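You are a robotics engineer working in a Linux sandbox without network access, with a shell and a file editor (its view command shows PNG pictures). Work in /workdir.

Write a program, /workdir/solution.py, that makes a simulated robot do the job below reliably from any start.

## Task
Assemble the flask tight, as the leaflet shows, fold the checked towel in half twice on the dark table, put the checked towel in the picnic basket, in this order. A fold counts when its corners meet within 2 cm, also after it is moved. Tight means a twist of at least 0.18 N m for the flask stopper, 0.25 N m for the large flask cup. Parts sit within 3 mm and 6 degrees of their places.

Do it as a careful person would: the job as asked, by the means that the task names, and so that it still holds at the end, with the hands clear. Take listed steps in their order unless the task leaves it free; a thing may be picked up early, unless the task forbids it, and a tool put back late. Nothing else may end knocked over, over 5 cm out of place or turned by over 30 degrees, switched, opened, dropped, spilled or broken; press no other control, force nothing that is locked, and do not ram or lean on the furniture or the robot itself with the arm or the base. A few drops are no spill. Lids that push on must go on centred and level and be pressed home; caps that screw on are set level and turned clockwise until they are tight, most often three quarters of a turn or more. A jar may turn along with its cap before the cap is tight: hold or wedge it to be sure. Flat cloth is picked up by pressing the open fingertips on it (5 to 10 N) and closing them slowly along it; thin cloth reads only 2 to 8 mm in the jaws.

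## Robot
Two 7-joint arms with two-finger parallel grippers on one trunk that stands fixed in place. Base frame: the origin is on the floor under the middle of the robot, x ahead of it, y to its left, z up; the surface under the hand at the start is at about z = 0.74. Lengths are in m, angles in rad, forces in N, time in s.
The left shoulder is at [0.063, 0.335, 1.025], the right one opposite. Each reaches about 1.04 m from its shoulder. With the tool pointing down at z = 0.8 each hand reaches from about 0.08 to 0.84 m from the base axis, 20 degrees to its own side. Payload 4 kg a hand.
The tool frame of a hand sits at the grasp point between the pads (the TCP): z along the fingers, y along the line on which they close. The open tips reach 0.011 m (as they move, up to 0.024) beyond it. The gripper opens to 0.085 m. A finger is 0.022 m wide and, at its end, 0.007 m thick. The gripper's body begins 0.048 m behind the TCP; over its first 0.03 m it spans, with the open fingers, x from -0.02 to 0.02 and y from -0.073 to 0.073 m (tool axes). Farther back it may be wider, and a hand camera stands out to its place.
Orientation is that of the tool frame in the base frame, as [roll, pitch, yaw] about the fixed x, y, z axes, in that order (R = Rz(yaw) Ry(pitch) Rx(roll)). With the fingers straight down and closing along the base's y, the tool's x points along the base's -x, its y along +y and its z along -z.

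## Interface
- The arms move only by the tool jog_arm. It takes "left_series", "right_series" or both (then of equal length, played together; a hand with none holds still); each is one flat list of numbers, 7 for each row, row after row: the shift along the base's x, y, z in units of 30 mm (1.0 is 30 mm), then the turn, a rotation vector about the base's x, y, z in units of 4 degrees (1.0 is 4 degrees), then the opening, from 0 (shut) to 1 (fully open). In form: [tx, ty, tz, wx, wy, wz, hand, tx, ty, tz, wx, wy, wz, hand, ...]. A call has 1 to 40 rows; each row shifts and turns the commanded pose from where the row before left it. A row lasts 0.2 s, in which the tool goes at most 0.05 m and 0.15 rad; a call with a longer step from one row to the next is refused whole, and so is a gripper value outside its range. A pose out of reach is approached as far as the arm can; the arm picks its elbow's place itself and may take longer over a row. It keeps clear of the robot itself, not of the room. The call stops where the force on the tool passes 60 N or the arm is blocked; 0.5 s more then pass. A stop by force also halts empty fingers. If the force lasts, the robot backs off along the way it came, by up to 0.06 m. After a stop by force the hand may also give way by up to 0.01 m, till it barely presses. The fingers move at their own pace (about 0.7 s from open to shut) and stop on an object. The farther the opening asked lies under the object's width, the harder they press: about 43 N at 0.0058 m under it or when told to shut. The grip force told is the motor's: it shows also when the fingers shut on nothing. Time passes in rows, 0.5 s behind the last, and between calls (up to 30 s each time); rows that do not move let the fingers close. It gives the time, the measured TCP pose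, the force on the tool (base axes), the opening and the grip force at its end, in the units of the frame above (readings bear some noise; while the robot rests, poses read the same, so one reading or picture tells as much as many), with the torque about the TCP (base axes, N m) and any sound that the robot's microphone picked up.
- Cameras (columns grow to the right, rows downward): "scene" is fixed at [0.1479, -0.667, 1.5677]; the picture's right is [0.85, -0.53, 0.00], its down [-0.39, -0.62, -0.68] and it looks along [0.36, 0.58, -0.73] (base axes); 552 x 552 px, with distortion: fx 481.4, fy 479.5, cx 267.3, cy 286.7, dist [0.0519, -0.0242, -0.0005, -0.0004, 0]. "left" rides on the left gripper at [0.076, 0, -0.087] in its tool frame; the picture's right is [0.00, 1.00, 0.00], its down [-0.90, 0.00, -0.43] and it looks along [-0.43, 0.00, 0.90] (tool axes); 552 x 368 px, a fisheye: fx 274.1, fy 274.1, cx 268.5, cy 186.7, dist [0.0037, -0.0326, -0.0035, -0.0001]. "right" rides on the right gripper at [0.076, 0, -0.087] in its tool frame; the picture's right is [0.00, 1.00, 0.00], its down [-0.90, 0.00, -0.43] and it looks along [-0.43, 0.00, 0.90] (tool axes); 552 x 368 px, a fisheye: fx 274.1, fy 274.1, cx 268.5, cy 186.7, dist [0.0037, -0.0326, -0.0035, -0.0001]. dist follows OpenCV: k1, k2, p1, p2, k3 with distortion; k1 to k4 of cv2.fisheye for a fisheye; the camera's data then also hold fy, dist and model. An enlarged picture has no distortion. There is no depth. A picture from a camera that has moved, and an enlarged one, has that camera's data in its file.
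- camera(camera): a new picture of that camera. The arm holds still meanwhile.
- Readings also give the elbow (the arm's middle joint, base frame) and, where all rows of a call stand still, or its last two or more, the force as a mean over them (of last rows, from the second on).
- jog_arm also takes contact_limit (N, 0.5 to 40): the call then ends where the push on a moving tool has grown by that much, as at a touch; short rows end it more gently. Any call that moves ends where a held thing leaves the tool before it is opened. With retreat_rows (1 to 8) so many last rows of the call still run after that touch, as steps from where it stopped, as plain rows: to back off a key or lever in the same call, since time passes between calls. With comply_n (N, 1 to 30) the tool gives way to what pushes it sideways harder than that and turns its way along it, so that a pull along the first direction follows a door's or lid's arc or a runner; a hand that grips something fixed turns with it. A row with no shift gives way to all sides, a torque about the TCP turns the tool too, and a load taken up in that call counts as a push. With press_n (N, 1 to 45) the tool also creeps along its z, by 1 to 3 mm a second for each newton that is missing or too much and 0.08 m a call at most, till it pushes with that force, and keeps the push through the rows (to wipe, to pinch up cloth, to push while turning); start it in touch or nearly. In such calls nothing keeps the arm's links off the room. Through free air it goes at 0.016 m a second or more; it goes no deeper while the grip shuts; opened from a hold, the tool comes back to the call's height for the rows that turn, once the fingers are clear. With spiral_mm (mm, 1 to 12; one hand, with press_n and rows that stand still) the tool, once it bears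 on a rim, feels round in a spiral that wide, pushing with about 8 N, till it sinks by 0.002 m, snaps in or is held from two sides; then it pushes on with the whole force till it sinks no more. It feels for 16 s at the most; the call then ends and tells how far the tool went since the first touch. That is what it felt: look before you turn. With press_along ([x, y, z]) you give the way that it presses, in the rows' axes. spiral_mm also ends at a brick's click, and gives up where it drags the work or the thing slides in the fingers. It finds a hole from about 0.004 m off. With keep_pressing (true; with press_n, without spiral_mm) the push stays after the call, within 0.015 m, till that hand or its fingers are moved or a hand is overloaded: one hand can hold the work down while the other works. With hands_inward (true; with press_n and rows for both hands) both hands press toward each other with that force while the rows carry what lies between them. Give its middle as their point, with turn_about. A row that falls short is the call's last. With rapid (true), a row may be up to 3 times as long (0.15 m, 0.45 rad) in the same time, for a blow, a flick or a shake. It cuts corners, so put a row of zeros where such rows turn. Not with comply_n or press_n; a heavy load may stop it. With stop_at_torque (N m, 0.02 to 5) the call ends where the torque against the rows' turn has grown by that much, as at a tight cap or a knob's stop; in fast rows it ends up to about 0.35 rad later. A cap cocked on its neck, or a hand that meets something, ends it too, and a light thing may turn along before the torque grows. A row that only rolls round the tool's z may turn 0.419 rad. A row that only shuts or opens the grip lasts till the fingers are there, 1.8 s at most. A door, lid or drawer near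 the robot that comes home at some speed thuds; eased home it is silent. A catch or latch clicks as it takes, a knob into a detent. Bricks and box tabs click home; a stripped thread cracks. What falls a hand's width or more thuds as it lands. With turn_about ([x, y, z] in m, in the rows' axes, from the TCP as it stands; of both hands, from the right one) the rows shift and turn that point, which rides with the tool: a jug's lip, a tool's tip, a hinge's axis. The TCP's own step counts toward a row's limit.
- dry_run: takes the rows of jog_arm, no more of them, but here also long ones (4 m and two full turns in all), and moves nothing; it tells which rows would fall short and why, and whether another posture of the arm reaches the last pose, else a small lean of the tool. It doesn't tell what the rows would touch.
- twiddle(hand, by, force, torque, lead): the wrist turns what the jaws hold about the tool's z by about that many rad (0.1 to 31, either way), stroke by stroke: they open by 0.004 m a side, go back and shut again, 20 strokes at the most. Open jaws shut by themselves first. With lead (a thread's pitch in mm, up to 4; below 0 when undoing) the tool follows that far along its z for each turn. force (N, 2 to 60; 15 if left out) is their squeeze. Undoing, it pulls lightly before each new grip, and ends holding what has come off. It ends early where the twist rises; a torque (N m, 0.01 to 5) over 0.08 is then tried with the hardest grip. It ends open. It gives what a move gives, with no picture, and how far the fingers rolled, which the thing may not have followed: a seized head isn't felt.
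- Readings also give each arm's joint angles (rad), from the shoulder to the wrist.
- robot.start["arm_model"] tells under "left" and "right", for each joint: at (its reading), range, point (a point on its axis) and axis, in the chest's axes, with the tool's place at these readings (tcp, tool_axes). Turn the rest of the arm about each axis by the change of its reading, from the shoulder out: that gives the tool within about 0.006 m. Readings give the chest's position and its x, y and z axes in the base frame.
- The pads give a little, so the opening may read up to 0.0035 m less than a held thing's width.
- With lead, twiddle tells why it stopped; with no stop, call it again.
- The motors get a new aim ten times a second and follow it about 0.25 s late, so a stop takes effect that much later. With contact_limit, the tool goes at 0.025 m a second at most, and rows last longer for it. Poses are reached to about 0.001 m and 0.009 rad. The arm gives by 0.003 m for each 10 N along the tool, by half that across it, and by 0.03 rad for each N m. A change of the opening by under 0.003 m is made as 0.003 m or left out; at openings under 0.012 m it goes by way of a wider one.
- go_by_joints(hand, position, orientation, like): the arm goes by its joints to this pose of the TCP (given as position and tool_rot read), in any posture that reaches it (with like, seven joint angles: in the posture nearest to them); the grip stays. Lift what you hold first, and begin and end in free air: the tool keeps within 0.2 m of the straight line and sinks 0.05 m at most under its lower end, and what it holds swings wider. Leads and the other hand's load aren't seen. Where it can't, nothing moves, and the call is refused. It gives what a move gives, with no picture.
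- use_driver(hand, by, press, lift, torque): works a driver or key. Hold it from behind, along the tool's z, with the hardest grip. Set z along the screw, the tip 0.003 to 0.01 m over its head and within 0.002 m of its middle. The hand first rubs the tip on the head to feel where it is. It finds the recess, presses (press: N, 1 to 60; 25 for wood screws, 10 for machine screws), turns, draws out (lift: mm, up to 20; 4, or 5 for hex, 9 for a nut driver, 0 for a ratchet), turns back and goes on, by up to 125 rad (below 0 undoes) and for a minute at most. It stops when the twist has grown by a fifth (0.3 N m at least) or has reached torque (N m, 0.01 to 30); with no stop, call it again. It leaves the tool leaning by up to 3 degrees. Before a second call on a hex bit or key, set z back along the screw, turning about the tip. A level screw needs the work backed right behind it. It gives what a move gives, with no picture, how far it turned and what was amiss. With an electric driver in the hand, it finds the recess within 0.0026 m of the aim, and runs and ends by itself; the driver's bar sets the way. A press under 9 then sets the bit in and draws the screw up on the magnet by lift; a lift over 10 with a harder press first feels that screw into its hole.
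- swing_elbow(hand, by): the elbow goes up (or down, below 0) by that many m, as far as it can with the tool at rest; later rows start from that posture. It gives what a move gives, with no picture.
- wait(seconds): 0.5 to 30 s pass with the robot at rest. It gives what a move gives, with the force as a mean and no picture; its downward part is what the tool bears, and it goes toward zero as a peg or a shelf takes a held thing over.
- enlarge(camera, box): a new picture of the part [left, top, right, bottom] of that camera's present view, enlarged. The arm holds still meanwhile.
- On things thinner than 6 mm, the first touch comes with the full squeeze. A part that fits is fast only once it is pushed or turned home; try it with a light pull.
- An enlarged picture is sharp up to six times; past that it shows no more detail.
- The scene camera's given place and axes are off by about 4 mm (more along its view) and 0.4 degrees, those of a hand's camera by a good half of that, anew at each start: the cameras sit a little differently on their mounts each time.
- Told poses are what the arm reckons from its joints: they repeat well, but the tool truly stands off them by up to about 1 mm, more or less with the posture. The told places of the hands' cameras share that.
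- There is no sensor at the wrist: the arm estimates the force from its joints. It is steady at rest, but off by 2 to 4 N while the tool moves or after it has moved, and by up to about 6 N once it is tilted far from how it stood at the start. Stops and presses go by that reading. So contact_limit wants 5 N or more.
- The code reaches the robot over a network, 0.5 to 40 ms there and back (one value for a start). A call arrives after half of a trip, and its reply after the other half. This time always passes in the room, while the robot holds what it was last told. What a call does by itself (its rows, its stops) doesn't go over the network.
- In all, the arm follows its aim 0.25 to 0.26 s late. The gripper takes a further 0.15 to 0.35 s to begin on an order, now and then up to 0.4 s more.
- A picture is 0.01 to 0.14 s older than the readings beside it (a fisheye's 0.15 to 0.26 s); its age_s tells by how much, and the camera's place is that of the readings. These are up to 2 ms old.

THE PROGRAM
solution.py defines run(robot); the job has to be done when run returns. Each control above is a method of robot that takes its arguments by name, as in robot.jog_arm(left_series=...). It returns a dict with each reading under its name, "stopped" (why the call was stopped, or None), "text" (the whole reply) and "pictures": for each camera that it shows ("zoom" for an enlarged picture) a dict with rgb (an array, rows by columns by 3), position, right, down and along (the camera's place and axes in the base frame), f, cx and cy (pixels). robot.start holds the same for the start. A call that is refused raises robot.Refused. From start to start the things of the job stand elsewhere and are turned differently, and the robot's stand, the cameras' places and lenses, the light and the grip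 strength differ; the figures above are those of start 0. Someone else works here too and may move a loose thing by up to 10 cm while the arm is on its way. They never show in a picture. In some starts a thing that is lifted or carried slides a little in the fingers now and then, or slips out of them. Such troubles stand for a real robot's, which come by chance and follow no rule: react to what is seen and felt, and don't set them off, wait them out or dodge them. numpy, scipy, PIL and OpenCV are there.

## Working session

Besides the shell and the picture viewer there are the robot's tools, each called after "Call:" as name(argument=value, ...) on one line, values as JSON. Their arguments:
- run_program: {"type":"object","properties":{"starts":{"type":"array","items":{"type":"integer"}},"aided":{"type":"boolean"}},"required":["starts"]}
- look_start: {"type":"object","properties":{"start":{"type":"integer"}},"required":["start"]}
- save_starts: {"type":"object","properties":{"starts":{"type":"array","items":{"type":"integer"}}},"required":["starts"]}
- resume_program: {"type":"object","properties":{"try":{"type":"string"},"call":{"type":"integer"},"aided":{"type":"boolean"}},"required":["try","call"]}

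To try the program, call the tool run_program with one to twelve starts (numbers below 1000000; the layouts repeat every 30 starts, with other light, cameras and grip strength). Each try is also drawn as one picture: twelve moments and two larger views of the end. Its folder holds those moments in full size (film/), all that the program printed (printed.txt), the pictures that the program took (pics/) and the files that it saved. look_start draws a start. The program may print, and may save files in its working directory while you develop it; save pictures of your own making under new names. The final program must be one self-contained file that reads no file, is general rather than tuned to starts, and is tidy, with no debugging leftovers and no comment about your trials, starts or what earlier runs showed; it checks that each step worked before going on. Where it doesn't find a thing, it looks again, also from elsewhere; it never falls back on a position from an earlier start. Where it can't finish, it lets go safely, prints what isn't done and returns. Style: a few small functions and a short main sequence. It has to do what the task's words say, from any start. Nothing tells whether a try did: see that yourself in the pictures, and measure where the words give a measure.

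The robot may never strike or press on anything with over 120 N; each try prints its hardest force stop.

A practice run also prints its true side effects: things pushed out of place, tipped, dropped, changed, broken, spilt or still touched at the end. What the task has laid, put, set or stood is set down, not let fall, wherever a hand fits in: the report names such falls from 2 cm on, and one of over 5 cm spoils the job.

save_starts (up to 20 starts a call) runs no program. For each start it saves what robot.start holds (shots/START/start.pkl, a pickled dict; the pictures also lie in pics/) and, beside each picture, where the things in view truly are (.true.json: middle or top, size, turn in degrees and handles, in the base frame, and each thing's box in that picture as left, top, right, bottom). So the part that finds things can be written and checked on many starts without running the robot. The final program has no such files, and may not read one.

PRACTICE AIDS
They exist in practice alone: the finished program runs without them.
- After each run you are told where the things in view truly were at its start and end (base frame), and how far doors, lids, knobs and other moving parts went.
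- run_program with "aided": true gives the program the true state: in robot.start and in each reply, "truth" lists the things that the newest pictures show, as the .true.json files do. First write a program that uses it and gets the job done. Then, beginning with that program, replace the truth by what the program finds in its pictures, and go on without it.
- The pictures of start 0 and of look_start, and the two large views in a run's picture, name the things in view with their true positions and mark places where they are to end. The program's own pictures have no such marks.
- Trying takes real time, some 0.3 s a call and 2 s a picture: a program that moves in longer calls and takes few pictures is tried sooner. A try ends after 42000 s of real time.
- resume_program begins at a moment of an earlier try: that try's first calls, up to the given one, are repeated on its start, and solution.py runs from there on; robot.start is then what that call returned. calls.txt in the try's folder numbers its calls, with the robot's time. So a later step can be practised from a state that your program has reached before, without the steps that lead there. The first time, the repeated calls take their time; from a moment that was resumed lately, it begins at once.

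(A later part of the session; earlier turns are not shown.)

Call:
run_program(starts=[209,229,210,211,232,214,217,219,231,222,224,236])

```text
start 209: the program ran to its end; ended at 6011 s after 2686 calls; force stops 0; side effects: none; picture: runs/093_start209/film.png
truly, at the start (base frame, m): tea flask middle [0.539, -0.053, 0.821], turned -166.0 degrees; cork sleeve middle [0.582, 0.069, 0.77], turned -106.0 degrees; grip band middle [0.282, 0.222, 0.749], turned 81.0 degrees; shoulder ring middle [0.572, 0.21, 0.745], turned -8.0 degrees; leaf infuser middle [0.48, 0.101, 0.765], turned 62.0 degrees; stopper seal middle [0.489, -0.178, 0.746], turned 41.0 degrees; small flask cup middle [0.339, -0.15, 0.764], turned 10.0 degrees; flask stopper middle [0.653, 0.144, 0.751], turned -77.0 degrees; large flask cup middle [0.403, 0.09, 0.771], turned 106.0 degrees; checked towel middle [0.39, -0.349, 0.763], its own corners [[0.41, -0.282, 0.741], [0.461, -0.457, 0.741], [0.375, -0.369, 0.815], [0.358, -0.236, 0.741]], 26% lying open; dark table top [0.48, 0.21, 0.74], turned -90.0 degrees; picnic basket top [0.426, -0.602, 0.745], turned -90.0 degrees; flask leaflet middle [0.664, -0.315, 0.883], turned -90.0 degrees; picnic basket middle [0.426, -0.602, 0.767], turned -90.0 degrees
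truly, at the end (base frame, m): tea flask middle [0.477, 0.552, 0.821], turned -164.0 degrees; cork sleeve middle [0.476, 0.552, 0.8], turned -62.0 degrees; grip band middle [0.476, 0.552, 0.839], turned 164.0 degrees; shoulder ring middle [0.477, 0.551, 0.875], turned -19.0 degrees; large flask cup middle [0.477, 0.552, 0.911], turned -59.0 degrees; checked towel middle [0.442, 0.169, 0.754], its own corners [[0.546, 0.232, 0.766], [0.356, 0.166, 0.744], [0.566, 0.256, 0.758], [0.549, 0.232, 0.774]], 25% lying open; dark table top [0.48, 0.21, 0.74], turned -90.0 degrees; picnic basket top [0.426, -0.602, 0.745], turned -90.0 degrees; red airlock middle [0.53, 0.343, 0.778], turned -90.0 degrees; blue airlock middle [0.53, 0.405, 0.778], turned -90.0 degrees; airlock bell middle [0.41, 0.4, 0.755], turned -90.0 degrees; drying block middle [0.53, 0.405, 0.753], turned -90.0 degrees; yellow airlock middle [0.53, 0.467, 0.778], turned -90.0 degrees; airlock bell middle [0.41, 0.47, 0.755], turned -90.0 degrees; yellow vented lid middle [0.315, 0.39, 0.75], turned -90.0 degrees; red vented lid middle [0.315, 0.465, 0.75], turned -90.0 degrees
the fingers did not get the towel; trying again
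the fingers did not get the towel; trying again
the finger did not get under the towel; beginning the towel anew
the towel did not follow both hands; trying again
the right arm was stopped on its way; beginning the towel anew
the fingers did not get the towel; trying again
the ridge of the second fold came out double; beginning the towel anew
the left arm was stopped on its way; beginning the towel anew
the towel did not follow both hands; trying again
the finger did not get under the towel; beginning the towel anew
the finger did not get under the towel; beginning the towel anew
the finger did not get under the towel; beginning the towel anew
the towel did not follow both hands; trying again
the towel did not follow both hands; trying again
the right arm was stopped on its way; beginning the towel anew
the towel did not follow both hands; trying again
the corners of the second fold don't meet; beginning the towel anew
Not done: fold the towel, put it in the basket (the towel kept coming out askew).

start 229: the program ran to its end; ended at 2077 s after 978 calls; force stops 0; side effects: none; picture: runs/093_start229/film.png
truly, at the start (base frame, m): tea flask middle [0.487, 0.413, 0.821], turned 30.0 degrees; cork sleeve middle [0.514, 0.315, 0.77], turned 24.0 degrees; grip band middle [0.643, 0.377, 0.749], turned -122.0 degrees; shoulder ring middle [0.668, 0.251, 0.745], turned -30.0 degrees; leaf infuser middle [0.31, 0.01, 0.765], turned 172.0 degrees; stopper seal middle [0.508, 0.104, 0.746], turned 13.0 degrees; small flask cup middle [0.532, 0.03, 0.764], turned 139.0 degrees; flask stopper middle [0.343, 0.18, 0.751], turned -2.0 degrees; large flask cup middle [0.477, 0.2, 0.771], turned 90.0 degrees; checked towel middle [0.45, -0.216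, 0.763], its own corners [[0.463, -0.171, 0.741], [0.532, -0.266, 0.775], [0.451, -0.222, 0.798], [0.401, -0.108, 0.741]], 24% lying open; dark table top [0.53, 0.36, 0.74], turned -90.0 degrees; picnic basket top [0.537, -0.42, 0.745], turned -86.0 degrees; flask leaflet middle [0.662, -0.059, 0.883], turned -90.0 degrees
truly, at the end (base frame, m): tea flask middle [0.489, 0.476, 0.821], turned -47.0 degrees; cork sleeve middle [0.489, 0.476, 0.8], turned 75.0 degrees; grip band middle [0.489, 0.476, 0.839], turned -114.0 degrees; shoulder ring middle [0.489, 0.476, 0.875], turned -122.0 degrees; large flask cup middle [0.489, 0.476, 0.911], turned -129.0 degrees; checked towel middle [0.537, -0.423, 0.75], its own corners [[0.639, -0.34, 0.75], [0.641, -0.354, 0.755], [0.634, -0.344, 0.746], [0.625, -0.341, 0.751]], 26% lying open; dark table top [0.53, 0.36, 0.74], turned -90.0 degrees; picnic basket top [0.537, -0.42, 0.745], turned -86.0 degrees; airlock bell middle [0.46, 0.55, 0.755], turned -90.0 degrees; red airlock middle [0.58, 0.493, 0.778], turned -90.0 degrees; yellow vented lid middle [0.365, 0.54, 0.75], turned -90.0 degrees; blue airlock middle [0.58, 0.555, 0.778], turned -90.0 degrees; picnic basket middle [0.537, -0.42, 0.767], turned -86.0 degrees; red vented lid middle [0.365, 0.615, 0.75], turned -90.0 degrees; yellow airlock middle [0.58, 0.617, 0.778], turned -90.0 degrees; drying block middle [0.58, 0.555, 0.753], turned -90.0 degrees
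the corners of the second fold don't meet; beginning the towel anew
the towel did not follow both hands; trying again
the hands were stopped on their way to the towel; trying again

start 210: the program ran to its end; ended at 1089 s after 569 calls; force stops 0; side effects: none; picture: runs/093_start210/film.png
truly, at the start (base frame, m): tea flask middle [0.455, 0.419, 0.821], turned 79.0 degrees; cork sleeve middle [0.827, 0.21, 0.77], turned 154.0 degrees; grip band middle [0.553, 0.471, 0.749], turned -159.0 degrees; shoulder ring middle [0.58, 0.103, 0.745], turned -107.0 degrees; leaf infuser middle [0.772, 0.399, 0.765], turned -30.0 degrees; stopper seal middle [0.671, 0.438, 0.746], turned -28.0 degrees; small flask cup middle [0.574, 0.295, 0.764], turned -39.0 degrees; flask stopper middle [0.437, 0.157, 0.751], turned 141.0 degrees; large flask cup middle [0.476, 0.258, 0.771], turned -36.0 degrees; checked towel middle [0.52, -0.082, 0.762], its own corners [[0.526, -0.019, 0.741], [0.616, -0.112, 0.78], [0.513, -0.101, 0.795], [0.446, 0.011, 0.741]], 22% lying open; dark table top [0.63, 0.46, 0.74], turned -90.0 degrees; picnic basket top [0.552, -0.383, 0.745], turned -97.0 degrees; red airlock middle [0.68, 0.593, 0.778], turned -90.0 degrees; yellow vented lid middle [0.465, 0.64, 0.75], turned -90.0 degrees; airlock bell middle [0.56, 0.65, 0.755], turned -90.0 degrees; blue airlock middle [0.68, 0.655, 0.778], turned -90.0 degrees
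truly, at the end (base frame, m): tea flask middle [0.52, 0.475, 0.821], turned 64.0 degrees; cork sleeve middle [0.521, 0.475, 0.8], turned 160.0 degrees; grip band middle [0.521, 0.475, 0.839], turned -168.0 degrees; shoulder ring middle [0.521, 0.475, 0.875], turned -80.0 degrees; large flask cup middle [0.52, 0.475, 0.911], turned 148.0 degrees; checked towel middle [0.551, -0.381, 0.748], its own corners [[0.666, -0.324, 0.75], [0.663, -0.326, 0.746], [0.667, -0.327, 0.747], [0.668, -0.326, 0.749]], 26% lying open; dark table top [0.63, 0.46, 0.74], turned -90.0 degrees; picnic basket top [0.552, -0.383, 0.745], turned -97.0 degrees; picnic basket middle [0.552, -0.383, 0.767], turned -97.0 degrees; airlock bell middle [0.56, 0.65, 0.755], turned -90.0 degrees; red airlock middle [0.68, 0.593, 0.778], turned -90.0 degrees

start 211: the program ran to its end; ended at 2051 s after 1003 calls; force stops 0; side effects: none; picture: runs/093_start211/film.png
truly, at the start (base frame, m): tea flask middle [0.44, 0.211, 0.821], turned 138.0 degrees; cork sleeve middle [0.559, 0.097, 0.77], turned 79.0 degrees; grip band middle [0.665, 0.183, 0.749], turned 174.0 degrees; shoulder ring middle [0.39, 0.114, 0.745], turned 108.0 degrees; leaf infuser middle [0.386, -0.065, 0.765], turned -173.0 degrees; stopper seal middle [0.5, -0.141, 0.746], turned 47.0 degrees; small flask cup middle [0.373, -0.194, 0.764], turned -40.0 degrees; flask stopper middle [0.64, -0.054, 0.751], turned 54.0 degrees; large flask cup middle [0.544, -0.048, 0.771], turned 141.0 degrees; checked towel middle [0.413, -0.38, 0.762], its own corners [[0.421, -0.325, 0.741], [0.503, -0.482, 0.748], [0.432, -0.397, 0.789], [0.371, -0.274, 0.741]], 27% lying open; dark table top [0.53,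 0.16, 0.74], turned -90.0 degrees; picnic basket top [0.5, -0.69, 0.745], turned -90.0 degrees; flask leaflet middle [0.714, -0.353, 0.883], turned -89.0 degrees; red airlock middle [0.58, 0.293, 0.778], turned -90.0 degrees; airlock bell middle [0.46, 0.35, 0.755], turned -90.0 degrees; blue airlock middle [0.58, 0.355, 0.778], turned -90.0 degrees
truly, at the end (base frame, m): tea flask middle [0.67, 0.37, 0.821], turned 134.0 degrees; cork sleeve middle [0.67, 0.37, 0.8], turned 98.0 degrees; grip band middle [0.67, 0.37, 0.839], turned -173.0 degrees; shoulder ring middle [0.671, 0.37, 0.875], turned 129.0 degrees; large flask cup middle [0.67, 0.37, 0.911], turned -18.0 degrees; checked towel middle [0.5, -0.69, 0.749], its own corners [[0.611, -0.752, 0.757], [0.607, -0.759, 0.749], [0.612, -0.754, 0.749], [0.612, -0.749, 0.757]], 26% lying open; dark table top [0.53, 0.16, 0.74], turned -90.0 degrees; picnic basket top [0.5, -0.69, 0.745], turned -90.0 degrees; airlock bell middle [0.46, 0.49, 0.755], turned -90.0 degrees; airlock bell middle [0.46, 0.42, 0.755], turned -90.0 degrees; blue vented lid middle [0.365, 0.49, 0.75], turned -90.0 degrees; red vented lid middle [0.365, 0.415, 0.75], turned -90.0 degrees; yellow airlock middle [0.58, 0.417, 0.778], turned -90.0 degrees; airlock bell middle [0.46, 0.35, 0.755], turned -90.0 degrees; blue airlock middle [0.58, 0.355, 0.778], turned -90.0 degrees; yellow vented lid middle [0.365, 0.34, 0.75], turned -90.0 degrees
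the cork sleeve slid in the fingers; trying again
the fingers did not get the towel; trying again
the hands were stopped on their way to the towel; trying again
the towel did not follow both hands; trying again
the corners of the second fold don't meet; beginning the towel anew

start 232: the program ran to its end; ended at 1126 s after 608 calls; force stops 0; side effects: none; picture: runs/093_start232/film.png
truly, at the start (base frame, m): tea flask middle [0.511, 0.04, 0.821], turned 51.0 degrees; cork sleeve middle [0.673, 0.335, 0.77], turned 95.0 degrees; grip band middle [0.848, 0.136, 0.749], turned 159.0 degrees; shoulder ring middle [0.672, 0.21, 0.745], turned 57.0 degrees; leaf infuser middle [0.518, 0.306, 0.765], turned -73.0 degrees; stopper seal middle [0.467, 0.226, 0.746], turned -147.0 degrees; small flask cup middle [0.776, 0.05, 0.764], turned -139.0 degrees; flask stopper middle [0.558, 0.214, 0.751], turned -28.0 degrees; large flask cup middle [0.675, 0.041, 0.771], turned -152.0 degrees; checked towel middle [0.601, -0.244, 0.762], its own corners [[0.595, -0.181, 0.741], [0.718, -0.317, 0.741], [0.614, -0.255, 0.797], [0.53, -0.156, 0.741]], 25% lying open; dark table top [0.68, 0.31, 0.74], turned -90.0 degrees; picnic basket top [0.592, -0.452, 0.745], turned -95.0 degrees; picnic basket middle [0.592, -0.452, 0.767], turned -95.0 degrees; flask leaflet middle [0.837, -0.216, 0.883], turned -89.0 degrees
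truly, at the end (base frame, m): tea flask middle [0.82, 0.476, 0.821], turned 91.0 degrees; cork sleeve middle [0.82, 0.476, 0.8], turned 103.0 degrees; grip band middle [0.82, 0.476, 0.839], turned -64.0 degrees; shoulder ring middle [0.82, 0.476, 0.875], turned 73.0 degrees; large flask cup middle [0.82, 0.476, 0.911], turned 56.0 degrees; checked towel middle [0.593, -0.455, 0.75], its own corners [[0.709, -0.393, 0.746], [0.71, -0.402, 0.747], [0.704, -0.396, 0.746], [0.702, -0.39, 0.757]], 26% lying open; dark table top [0.68, 0.31, 0.74], turned -90.0 degrees; picnic basket top [0.592, -0.452, 0.745], turned -95.0 degrees; yellow vented lid middle [0.515, 0.49, 0.75], turned -90.0 degrees; red vented lid middle [0.515, 0.565, 0.75], turned -90.0 degrees; picnic basket middle [0.592, -0.452, 0.767], turned -95.0 degrees; airlock bell middle [0.61, 0.5, 0.755], turned -90.0 degrees; blue vented lid middle [0.515, 0.64, 0.75], turned -90.0 degrees; airlock bell middle [0.61, 0.57, 0.755], turned -90.0 degrees; airlock bell middle [0.61, 0.64, 0.755], turned -90.0 degrees
the fingers missed the small flask cup; trying again

start 214: the program ran to its end; ended at 2054 s after 1000 calls; force stops 0; side effects: none; picture: runs/093_start214/film.png
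truly, at the start (base frame, m): tea flask middle [0.519, 0.052, 0.821], turned 13.0 degrees; cork sleeve middle [0.485, 0.484, 0.77], turned -128.0 degrees; grip band middle [0.765, 0.199, 0.749], turned 159.0 degrees; shoulder ring middle [0.507, 0.333, 0.745], turned -98.0 degrees; leaf infuser middle [0.662, 0.467, 0.765], turned 103.0 degrees; stopper seal middle [0.594, 0.399, 0.746], turned 12.0 degrees; small flask cup middle [0.387, 0.069, 0.764], turned 96.0 degrees; flask stopper middle [0.407, 0.133, 0.751], turned -156.0 degrees; large flask cup middle [0.517, 0.198, 0.771], turned 49.0 degrees; checked towel middle [0.461, -0.112, 0.761], its own corners [[0.455, -0.082, 0.741], [0.551, -0.152, 0.779], [0.477, -0.147, 0.805], [0.409, -0.007, 0.741]], 24% lying open; dark table top [0.58, 0.41, 0.74], turned -90.0 degrees; picnic basket top [0.5, -0.412, 0.745], turned -81.0 degrees; picnic basket middle [0.5, -0.412, 0.767], turned -81.0 degrees; flask leaflet middle [0.764, -0.115, 0.883], turned -90.0 degrees
truly, at the end (base frame, m): tea flask middle [0.701, 0.474, 0.821], turned 8.0 degrees; cork sleeve middle [0.701, 0.475, 0.8], turned -142.0 degrees; grip band middle [0.701, 0.475, 0.839], turned -84.0 degrees; shoulder ring middle [0.7, 0.474, 0.875], turned -140.0 degrees; large flask cup middle [0.701, 0.474, 0.911], turned -127.0 degrees; checked towel middle [0.5, -0.407, 0.749], its own corners [[0.594, -0.323, 0.746], [0.59, -0.322, 0.755], [0.598, -0.326, 0.757], [0.597, -0.329, 0.754]], 26% lying open; dark table top [0.58, 0.41, 0.74], turned -90.0 degrees; picnic basket top [0.5, -0.412, 0.745], turned -81.0 degrees; picnic basket middle [0.5, -0.412, 0.767], turned -81.0 degrees; yellow vented lid middle [0.415, 0.59, 0.75],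 turned -90.0 degrees; airlock bell middle [0.51, 0.6, 0.755], turned -90.0 degrees; red airlock middle [0.63, 0.543, 0.778], turned -90.0 degrees; red vented lid middle [0.415, 0.665, 0.75], turned -90.0 degrees; blue airlock middle [0.63, 0.605, 0.778], turned -90.0 degrees; airlock bell middle [0.51, 0.67, 0.755], turned -90.0 degrees; yellow airlock middle [0.63, 0.667, 0.778], turned -90.0 degrees
the corners of the second fold don't meet; beginning the towel anew
the corners of the second fold don't meet; beginning the towel anew

start 217: the program ran to its end; ended at 1413 s after 696 calls; force stops 0; side effects: none; picture: runs/093_start217/film.png
truly, at the start (base frame, m): tea flask middle [0.526, 0.276, 0.821], turned 170.0 degrees; cork sleeve middle [0.703, 0.437, 0.77], turned -129.0 degrees; grip band middle [0.592, 0.077, 0.749], turned -5.0 degrees; shoulder ring middle [0.563, 0.407, 0.745], turned -90.0 degrees; leaf infuser middle [0.567, 0.17, 0.765], turned 34.0 degrees; stopper seal middle [0.713, 0.228, 0.746], turned -50.0 degrees; small flask cup middle [0.435, 0.221, 0.764], turned 76.0 degrees; flask stopper middle [0.453, 0.395, 0.751], turned -16.0 degrees; large flask cup middle [0.622, 0.29, 0.771], turned 111.0 degrees; checked towel middle [0.568, -0.093, 0.763], its own corners [[0.565, -0.031, 0.741], [0.672, -0.103, 0.776], [0.576, -0.101, 0.803], [0.492, -0.006, 0.741]], 22% lying open; dark table top [0.63, 0.46, 0.74], turned -90.0 degrees; picnic basket top [0.551, -0.37, 0.745], turned -86.0 degrees; flask leaflet middle [0.809, -0.057, 0.883], turned -90.0 degrees
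truly, at the end (base frame, m): tea flask middle [0.52, 0.489, 0.821], turned -174.0 degrees; cork sleeve middle [0.52, 0.49, 0.8], turned -152.0 degrees; grip band middle [0.52, 0.489, 0.839], turned 60.0 degrees; shoulder ring middle [0.52, 0.489, 0.875], turned -82.0 degrees; large flask cup middle [0.52, 0.489, 0.911], turned -59.0 degrees; checked towel middle [0.55, -0.364, 0.748], its own corners [[0.654, -0.292, 0.751], [0.653, -0.285, 0.748], [0.643, -0.284, 0.748], [0.649, -0.288, 0.746]], 27% lying open; dark table top [0.63, 0.46, 0.74], turned -90.0 degrees; picnic basket top [0.551, -0.37, 0.745], turned -86.0 degrees; picnic basket middle [0.551, -0.37, 0.767], turned -86.0 degrees; yellow vented lid middle [0.465, 0.64, 0.75], turned -90.0 degrees; airlock bell middle [0.56, 0.65, 0.755], turned -90.0 degrees; red vented lid middle [0.465, 0.715, 0.75], turned -90.0 degrees; red airlock middle [0.68, 0.593, 0.778], turned -90.0 degrees
the fingers missed the cork sleeve; trying again
the fingers did not get the towel; trying again

start 219: the program ran to its end; ended at 1506 s after 747 calls; force stops 0; side effects: none; picture: runs/093_start219/film.png
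truly, at the start (base frame, m): tea flask middle [0.755, 0.295, 0.821], turned 164.0 degrees; cork sleeve middle [0.644, 0.451, 0.77], turned -117.0 degrees; grip band middle [0.453, 0.292, 0.749], turned -87.0 degrees; shoulder ring middle [0.481, 0.078, 0.745], turned 1.0 degrees; leaf infuser middle [0.556, -0.004, 0.765], turned -19.0 degrees; stopper seal middle [0.473, 0.384, 0.746], turned 42.0 degrees; small flask cup middle [0.574, 0.334, 0.764], turned -129.0 degrees; flask stopper middle [0.544, 0.22, 0.751], turned 132.0 degrees; large flask cup middle [0.597, 0.106, 0.771], turned 83.0 degrees; checked towel middle [0.528, -0.172, 0.763], its own corners [[0.547, -0.108, 0.741], [0.615, -0.27, 0.776], [0.547, -0.176, 0.793], [0.495, -0.063, 0.741]], 25% lying open; dark table top [0.58, 0.41, 0.74], turned -90.0 degrees; picnic basket top [0.564, -0.42, 0.745], turned -90.0 degrees; flask leaflet middle [0.762, -0.076, 0.883], turned -90.0 degrees
truly, at the end (base frame, m): tea flask middle [0.54, 0.512, 0.821], turned 166.0 degrees; cork sleeve middle [0.54, 0.513, 0.8], turned -63.0 degrees; grip band middle [0.54, 0.512, 0.839], turned -63.0 degrees; shoulder ring middle [0.54, 0.512, 0.875], turned 39.0 degrees; large flask cup middle [0.54, 0.512, 0.911], turned -67.0 degrees; checked towel middle [0.569, -0.41, 0.749], its own corners [[0.682, -0.352, 0.747], [0.683, -0.364, 0.749], [0.682, -0.356, 0.746], [0.676, -0.35, 0.754]], 26% lying open; dark table top [0.58, 0.41, 0.74], turned -90.0 degrees; picnic basket top [0.564, -0.42, 0.745], turned -90.0 degrees; yellow vented lid middle [0.415, 0.59, 0.75], turned -90.0 degrees; picnic basket middle [0.564, -0.42, 0.767], turned -90.0 degrees; red airlock middle [0.63, 0.543, 0.778], turned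 -90.0 degrees; red vented lid middle [0.415, 0.665, 0.75], turned -90.0 degrees; blue airlock middle [0.63, 0.605, 0.778], turned -90.0 degrees; airlock bell middle [0.51, 0.67, 0.755], turned -90.0 degrees; yellow airlock middle [0.63, 0.667, 0.778], turned -90.0 degrees; drying block middle [0.63, 0.605, 0.753], turned -90.0 degrees
the towel does not lie well folded in the basket; beginning the towel anew

start 231: the program ran to its end; ended at 1792 s after 853 calls; force stops 0; side effects: none; picture: runs/093_start231/film.png
truly, at the start (base frame, m): tea flask middle [0.706, -0.241, 0.821], turned 68.0 degrees; cork sleeve middle [0.659, -0.045, 0.77], turned 108.0 degrees; grip band middle [0.606, -0.37, 0.749], turned 127.0 degrees; shoulder ring middle [0.545, -0.215, 0.745], turned -152.0 degrees; leaf infuser middle [0.581, 0.064, 0.765], turned -137.0 degrees; stopper seal middle [0.597, -0.137, 0.746], turned -46.0 degrees; small flask cup middle [0.422, 0.036, 0.764], turned -177.0 degrees; flask stopper middle [0.462, -0.341, 0.751], turned 5.0 degrees; large flask cup middle [0.491, -0.037, 0.771], turned 13.0 degrees; checked towel middle [0.465, -0.547, 0.763], its own corners [[0.482, -0.486, 0.741], [0.564, -0.601, 0.792], [0.47, -0.572, 0.803], [0.427, -0.438, 0.741]], 25% lying open; dark table top [0.58, 0.01, 0.74], turned -90.0 degrees; picnic basket top [0.528, -0.856, 0.745], turned -90.0 degrees; red airlock middle [0.63, 0.143, 0.778], turned -90.0 degrees; blue airlock middle [0.63, 0.205, 0.778], turned -90.0 degrees; airlock bell middle [0.51, 0.2, 0.755], turned -90.0 degrees; drying block middle [0.63, 0.205, 0.753], turned -90.0 degrees
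truly, at the end (base frame, m): tea flask middle [0.775, 0.267, 0.821], turned 68.0 degrees; cork sleeve middle [0.775, 0.268, 0.8], turned -178.0 degrees; grip band middle [0.775, 0.267, 0.839], turned -84.0 degrees; shoulder ring middle [0.775, 0.267, 0.875], turned -106.0 degrees; large flask cup middle [0.775, 0.267, 0.911], turned -113.0 degrees; checked towel middle [0.522, -0.218, 0.762], its own corners [[0.523, -0.229, 0.741], [0.483, -0.244, 0.741], [0.481, -0.194, 0.741], [0.45, -0.282, 0.747]], 12% lying open; dark table top [0.58, 0.01, 0.74], turned -90.0 degrees; red airlock middle [0.63, 0.143, 0.778], turned -90.0 degrees; flask leaflet middle [0.759, -0.511, 0.883], turned -90.0 degrees; blue airlock middle [0.63, 0.205, 0.778], turned -90.0 degrees; airlock bell middle [0.51, 0.2, 0.755], turned -90.0 degrees; drying block middle [0.63, 0.205, 0.753], turned -90.0 degrees; yellow vented lid middle [0.415, 0.19, 0.75], turned -90.0 degrees
the fingers did not get the towel; trying again
the towel does not lie well folded in the basket; beginning the towel anew
the towel did not follow both hands; beginning the towel anew
the left arm was stopped on its way; beginning the towel anew
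the left arm was stopped on its way; beginning the towel anew
the left arm was stopped on its way; beginning the towel anew
the left arm was stopped on its way; beginning the towel anew
the left arm was stopped on its way; beginning the towel anew
the left arm was stopped on its way; beginning the towel anew
the left arm was stopped on its way; beginning the towel anew
the left arm was stopped on its way; beginning the towel anew
the left arm was stopped on its way; beginning the towel anew
the left arm was stopped on its way; beginning the towel anew
the left arm was stopped on its way; beginning the towel anew
the left arm was stopped on its way; beginning the towel anew
the left arm was stopped on its way; beginning the towel anew
the left arm was stopped on its way; beginning the towel anew
the left arm was stopped on its way; beginning the towel anew
the left arm was stopped on its way; beginning the towel anew
the left arm was stopped on its way; beginning the towel anew
the left arm was stopped on its way; beginning the towel anew
Not done: fold the towel, put it in the basket (no try at the towel worked).

start 222: the program ran to its end; ended at 72 s after 49 calls; force stops 0; side effects: none; picture: runs/093_start222/film.png
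truly, at the start (base frame, m): tea flask middle [0.564, 0.301, 0.821], turned 52.0 degrees; cork sleeve middle [0.536, 0.502, 0.77], turned 9.0 degrees; grip band middle [0.666, 0.397, 0.749], turned -152.0 degrees; shoulder ring middle [0.424, 0.451, 0.745], turned -61.0 degrees; leaf infuser middle [0.556, 0.219, 0.765], turned 48.0 degrees; stopper seal middle [0.455, 0.242, 0.746], turned 55.0 degrees; small flask cup middle [0.383, 0.142, 0.764], turned -137.0 degrees; flask stopper middle [0.516, 0.382, 0.751], turned -104.0 degrees; large flask cup middle [0.477, 0.112, 0.771], turned -2.0 degrees; checked towel middle [0.414, -0.094, 0.763], its own corners [[0.407, -0.053, 0.741], [0.509, -0.171, 0.785], [0.422, -0.101, 0.806], [0.326, 0.011, 0.741]], 25% lying open; dark table top [0.53, 0.46, 0.74], turned -90.0 degrees; picnic basket top [0.495, -0.382, 0.745], turned -83.0 degrees; flask leaflet middle [0.701, 0.002, 0.883], turned -90.0 degrees; red airlock middle [0.58, 0.593, 0.778], turned -90.0 degrees
truly, at the end (base frame, m): tea flask middle [0.564, 0.301, 0.821], turned 52.0 degrees; cork sleeve middle [0.536, 0.502, 0.77], turned 9.0 degrees; grip band middle [0.666, 0.397, 0.749], turned -152.0 degrees; shoulder ring middle [0.424, 0.451, 0.745], turned -61.0 degrees; leaf infuser middle [0.556, 0.219, 0.765], turned 48.0 degrees; stopper seal middle [0.455, 0.242, 0.746], turned 55.0 degrees; small flask cup middle [0.383, 0.142, 0.764], turned -137.0 degrees; flask stopper middle [0.516, 0.382, 0.751], turned -104.0 degrees; large flask cup middle [0.477, 0.112, 0.771], turned -2.0 degrees; checked towel middle [0.414, -0.094, 0.763], its own corners [[0.407, -0.053, 0.741], [0.509, -0.171, 0.785], [0.422, -0.101, 0.806], [0.326,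 0.011, 0.741]], 25% lying open; dark table top [0.53, 0.46, 0.74], turned -90.0 degrees; picnic basket top [0.495, -0.382, 0.745], turned -83.0 degrees; red airlock middle [0.58, 0.593, 0.778], turned -90.0 degrees; flask leaflet middle [0.701, 0.002, 0.883], turned -90.0 degrees
Not done: assemble the flask, fold the towel, put it in the basket (neither hand can move the tea flask).

start 224: the program ran to its end; ended at 2756 s after 1311 calls; force stops 0; side effects: none; picture: runs/093_start224/film.png
truly, at the start (base frame, m): tea flask middle [0.593, 0.175, 0.821], turned -14.0 degrees; cork sleeve middle [0.474, 0.526, 0.77], turned -84.0 degrees; grip band middle [0.498, 0.15, 0.749], turned -60.0 degrees; shoulder ring middle [0.421, 0.246, 0.745], turned -30.0 degrees; leaf infuser middle [0.582, 0.416, 0.765], turned 172.0 degrees; stopper seal middle [0.395, 0.48, 0.746], turned 55.0 degrees; small flask cup middle [0.667, 0.425, 0.764], turned -128.0 degrees; flask stopper middle [0.615, 0.553, 0.751], turned -94.0 degrees; large flask cup middle [0.526, 0.335, 0.771], turned -72.0 degrees; checked towel middle [0.529, -0.058, 0.763], its own corners [[0.532, -0.036, 0.741], [0.606, -0.103, 0.781], [0.504, -0.086, 0.81], [0.49, 0.063, 0.741]], 26% lying open; dark table top [0.58, 0.51, 0.74], turned -90.0 degrees; picnic basket top [0.499, -0.373, 0.745], turned -88.0 degrees; flask leaflet middle [0.766, -0.007, 0.883], turned -90.0 degrees
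truly, at the end (base frame, m): tea flask middle [0.549, 0.49, 0.821], turned -80.0 degrees; cork sleeve middle [0.548, 0.49, 0.8], turned -94.0 degrees; grip band middle [0.548, 0.491, 0.839], turned 25.0 degrees; shoulder ring middle [0.549, 0.49, 0.875], turned 12.0 degrees; large flask cup middle [0.549, 0.49, 0.911], turned -37.0 degrees; checked towel middle [0.502, -0.368, 0.749], its own corners [[0.602, -0.295, 0.763], [0.604, -0.295, 0.746], [0.609, -0.296, 0.747], [0.608, -0.299, 0.756]], 26% lying open; dark table top [0.58, 0.51, 0.74], turned -90.0 degrees; picnic basket top [0.499, -0.373, 0.745], turned -88.0 degrees; picnic basket middle [0.499, -0.373, 0.767], turned -88.0 degrees; yellow vented lid middle [0.415, 0.69, 0.75], turned -90.0 degrees; red airlock middle [0.63, 0.643, 0.778], turned -90.0 degrees; airlock bell middle [0.51, 0.7, 0.755], turned -90.0 degrees
the fingers missed the stopper seal; trying again
the first fold came out askew; beginning the towel anew
the towel does not lie well folded in the basket; beginning the towel anew
the towel does not lie well folded in the basket; beginning the towel anew
the towel does not lie well folded in the basket; beginning the towel anew

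start 236: the program ran to its end; ended at 1461 s after 743 calls; force stops 0; side effects: none; picture: runs/093_start236/film.png
truly, at the start (base frame, m): tea flask middle [0.461, 0.269, 0.821], turned 115.0 degrees; cork sleeve middle [0.442, 0.45, 0.77], turned -89.0 degrees; grip band middle [0.332, 0.224, 0.749], turned -79.0 degrees; shoulder ring middle [0.39, 0.115, 0.745], turned 1.0 degrees; leaf infuser middle [0.645, 0.2, 0.765], turned -49.0 degrees; stopper seal middle [0.326, 0.305, 0.746], turned 103.0 degrees; small flask cup middle [0.469, 0.082, 0.764], turned -76.0 degrees; flask stopper middle [0.548, 0.391, 0.751], turned 61.0 degrees; large flask cup middle [0.494, -0.007, 0.771], turned 45.0 degrees; checked towel middle [0.417, -0.208, 0.764], its own corners [[0.431, -0.15, 0.741], [0.496, -0.247, 0.781], [0.418, -0.214, 0.796], [0.35, -0.109, 0.741]], 26% lying open; dark table top [0.53, 0.36, 0.74], turned -90.0 degrees; picnic basket top [0.439, -0.52, 0.745], turned -92.0 degrees; flask leaflet middle [0.706, -0.136, 0.883], turned -89.0 degrees; picnic basket middle [0.439, -0.52, 0.767], turned -92.0 degrees
truly, at the end (base frame, m): tea flask middle [0.474, 0.475, 0.821], turned 127.0 degrees; cork sleeve middle [0.474, 0.475, 0.8], turned -87.0 degrees; grip band middle [0.474, 0.475, 0.839], turned -19.0 degrees; shoulder ring middle [0.474, 0.474, 0.875], turned -6.0 degrees; large flask cup middle [0.474, 0.475, 0.911], turned -94.0 degrees; checked towel middle [0.439, -0.513, 0.749], its own corners [[0.553, -0.465, 0.746], [0.553, -0.451, 0.749], [0.55, -0.447, 0.754], [0.547, -0.456, 0.746]], 27% lying open; dark table top [0.53, 0.36, 0.74], turned -90.0 degrees; picnic basket top [0.439, -0.52,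 0.745], turned -92.0 degrees; picnic basket middle [0.439, -0.52, 0.767], turned -92.0 degrees; airlock bell middle [0.46, 0.55, 0.755], turned -90.0 degrees; red airlock middle [0.58, 0.493, 0.778], turned -90.0 degrees; yellow vented lid middle [0.365, 0.54, 0.75], turned -90.0 degrees; blue airlock middle [0.58, 0.555, 0.778], turned -90.0 degrees; airlock bell middle [0.46, 0.62, 0.755], turned -90.0 degrees; red vented lid middle [0.365, 0.615, 0.75], turned -90.0 degrees; yellow airlock middle [0.58, 0.617, 0.778], turned -90.0 degrees
the leaf infuser slid in the fingers; trying again
the corners of the second fold don't meet; beginning the towel anew
```

```bash
cd /workdir; ls runs/093_start222 runs/093_start222/pics | head -70; cat runs/093_start222/calls.txt | cut -c1-220 | tail -15
```

```text
runs/093_start222:
calls.txt
film
film.png
pics
printed.txt
solution.py

runs/093_start222/pics:
000_left.json
000_left.png
000_right.json
000_right.png
000_scene.json
000_scene.png
001_left.json
001_left.png
002_right.json
002_right.png
009_left.json
009_left.png
010_right.json
010_right.png
013_left.json
013_left.png
014_right.json
014_right.png
016_left.json
016_left.png
017_right.json
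017_right.png
019_left.json
019_left.png
020_right.json
020_right.png
023_left.json
023_left.png
024_right.json
024_right.png
026_left.json
026_left.png
027_right.json
027_right.png
029_left.json
029_left.png
030_right.json
030_right.png
033_left.json
033_left.png
034_right.json
034_right.png
036_left.json
036_left.png
037_right.json
037_right.png
039_left.json
039_left.png
040_right.json
040_right.png
043_left.json
043_left.png
044_right.json
044_right.png
046_left.json
046_left.png
047_right.json
047_right.png
053_zoom.json
053_zoom.png
35 40.9 s camera
36 43.2 s jog_arm
37 43.3 s camera
38 43.3 s camera
39 45.4 s jog_arm
40 45.4 s camera
41 45.4 s camera
42 62.6 s jog_arm
43 64.5 s go_by_joints
44 68.2 s jog_arm
45 68.2 s enlarge
46 69.3 s jog_arm
47 70.4 s jog_arm
48 71.1 s jog_arm
49 72.2 s jog_arm
```

```bash
cd /workdir && tail -75 runs/093_start231/calls.txt | cut -c1-330
```

```text
779 1668.5 s jog_arm
780 1668.5 s enlarge
781 1671.7 s jog_arm
782 1671.8 s enlarge
783 1673.1 s jog_arm
784 1676.2 s jog_arm
785 1676.2 s camera
786 1676.2 s camera
787 1678.1 s jog_arm
788 1678.2 s camera
789 1678.2 s camera
790 1679.9 s go_by_joints
791 1684.3 s jog_arm
792 1684.3 s enlarge
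793 1688.1 s jog_arm
794 1688.1 s enlarge
795 1692.5 s jog_arm
796 1694.0 s jog_arm
797 1704.5 s jog_arm
798 1706.2 s jog_arm
799 1707.3 s jog_arm
800 1708.8 s jog_arm
801 1712.1 s jog_arm
802 1714.4 s jog_arm
803 1716.8 s jog_arm
804 1717.9 s jog_arm
805 1719.2 s jog_arm
806 1720.9 s jog_arm
807 1725.5 s jog_arm
808 1725.5 s camera
809 1725.5 s camera
810 1727.5 s jog_arm
811 1727.5 s camera
812 1727.5 s camera
813 1729.3 s go_by_joints
814 1732.4 s jog_arm
815 1733.7 s jog_arm
816 1739.0 s jog_arm
817 1740.2 s jog_arm
818 1741.3 s jog_arm
819 1743.0 s jog_arm
820 1744.5 s jog_arm
821 1745.5 s jog_arm
822 1747.2 s jog_arm
823 1749.6 s jog_arm
824 1750.8 s jog_arm
825 1751.5 s jog_arm
826 1755.2 s jog_arm
827 1755.9 s jog_arm
828 1757.5 s jog_arm
829 1758.2 s jog_arm
830 1758.9 s jog_arm
831 1763.3 s go_by_joints
832 1764.3 s jog_arm
833 1765.0 s jog_arm
834 1765.8 s jog_arm
835 1766.5 s jog_arm
836 1767.3 s jog_arm
837 1768.0 s jog_arm
838 1768.8 s jog_arm
839 1769.5 s jog_arm
840 1770.2 s jog_arm
841 1771.0 s jog_arm
842 1771.7 s jog_arm
843 1772.5 s jog_arm
844 1773.2 s jog_arm
845 1774.0 s jog_arm
846 1774.7 s jog_arm
847 1775.5 s jog_arm
848 1776.2 s jog_arm
849 1777.5 s jog_arm
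850 1778.2 s jog_arm
851 1789.0 s jog_arm
852 1790.8 s jog_arm
853 1792.0 s jog_arm
```

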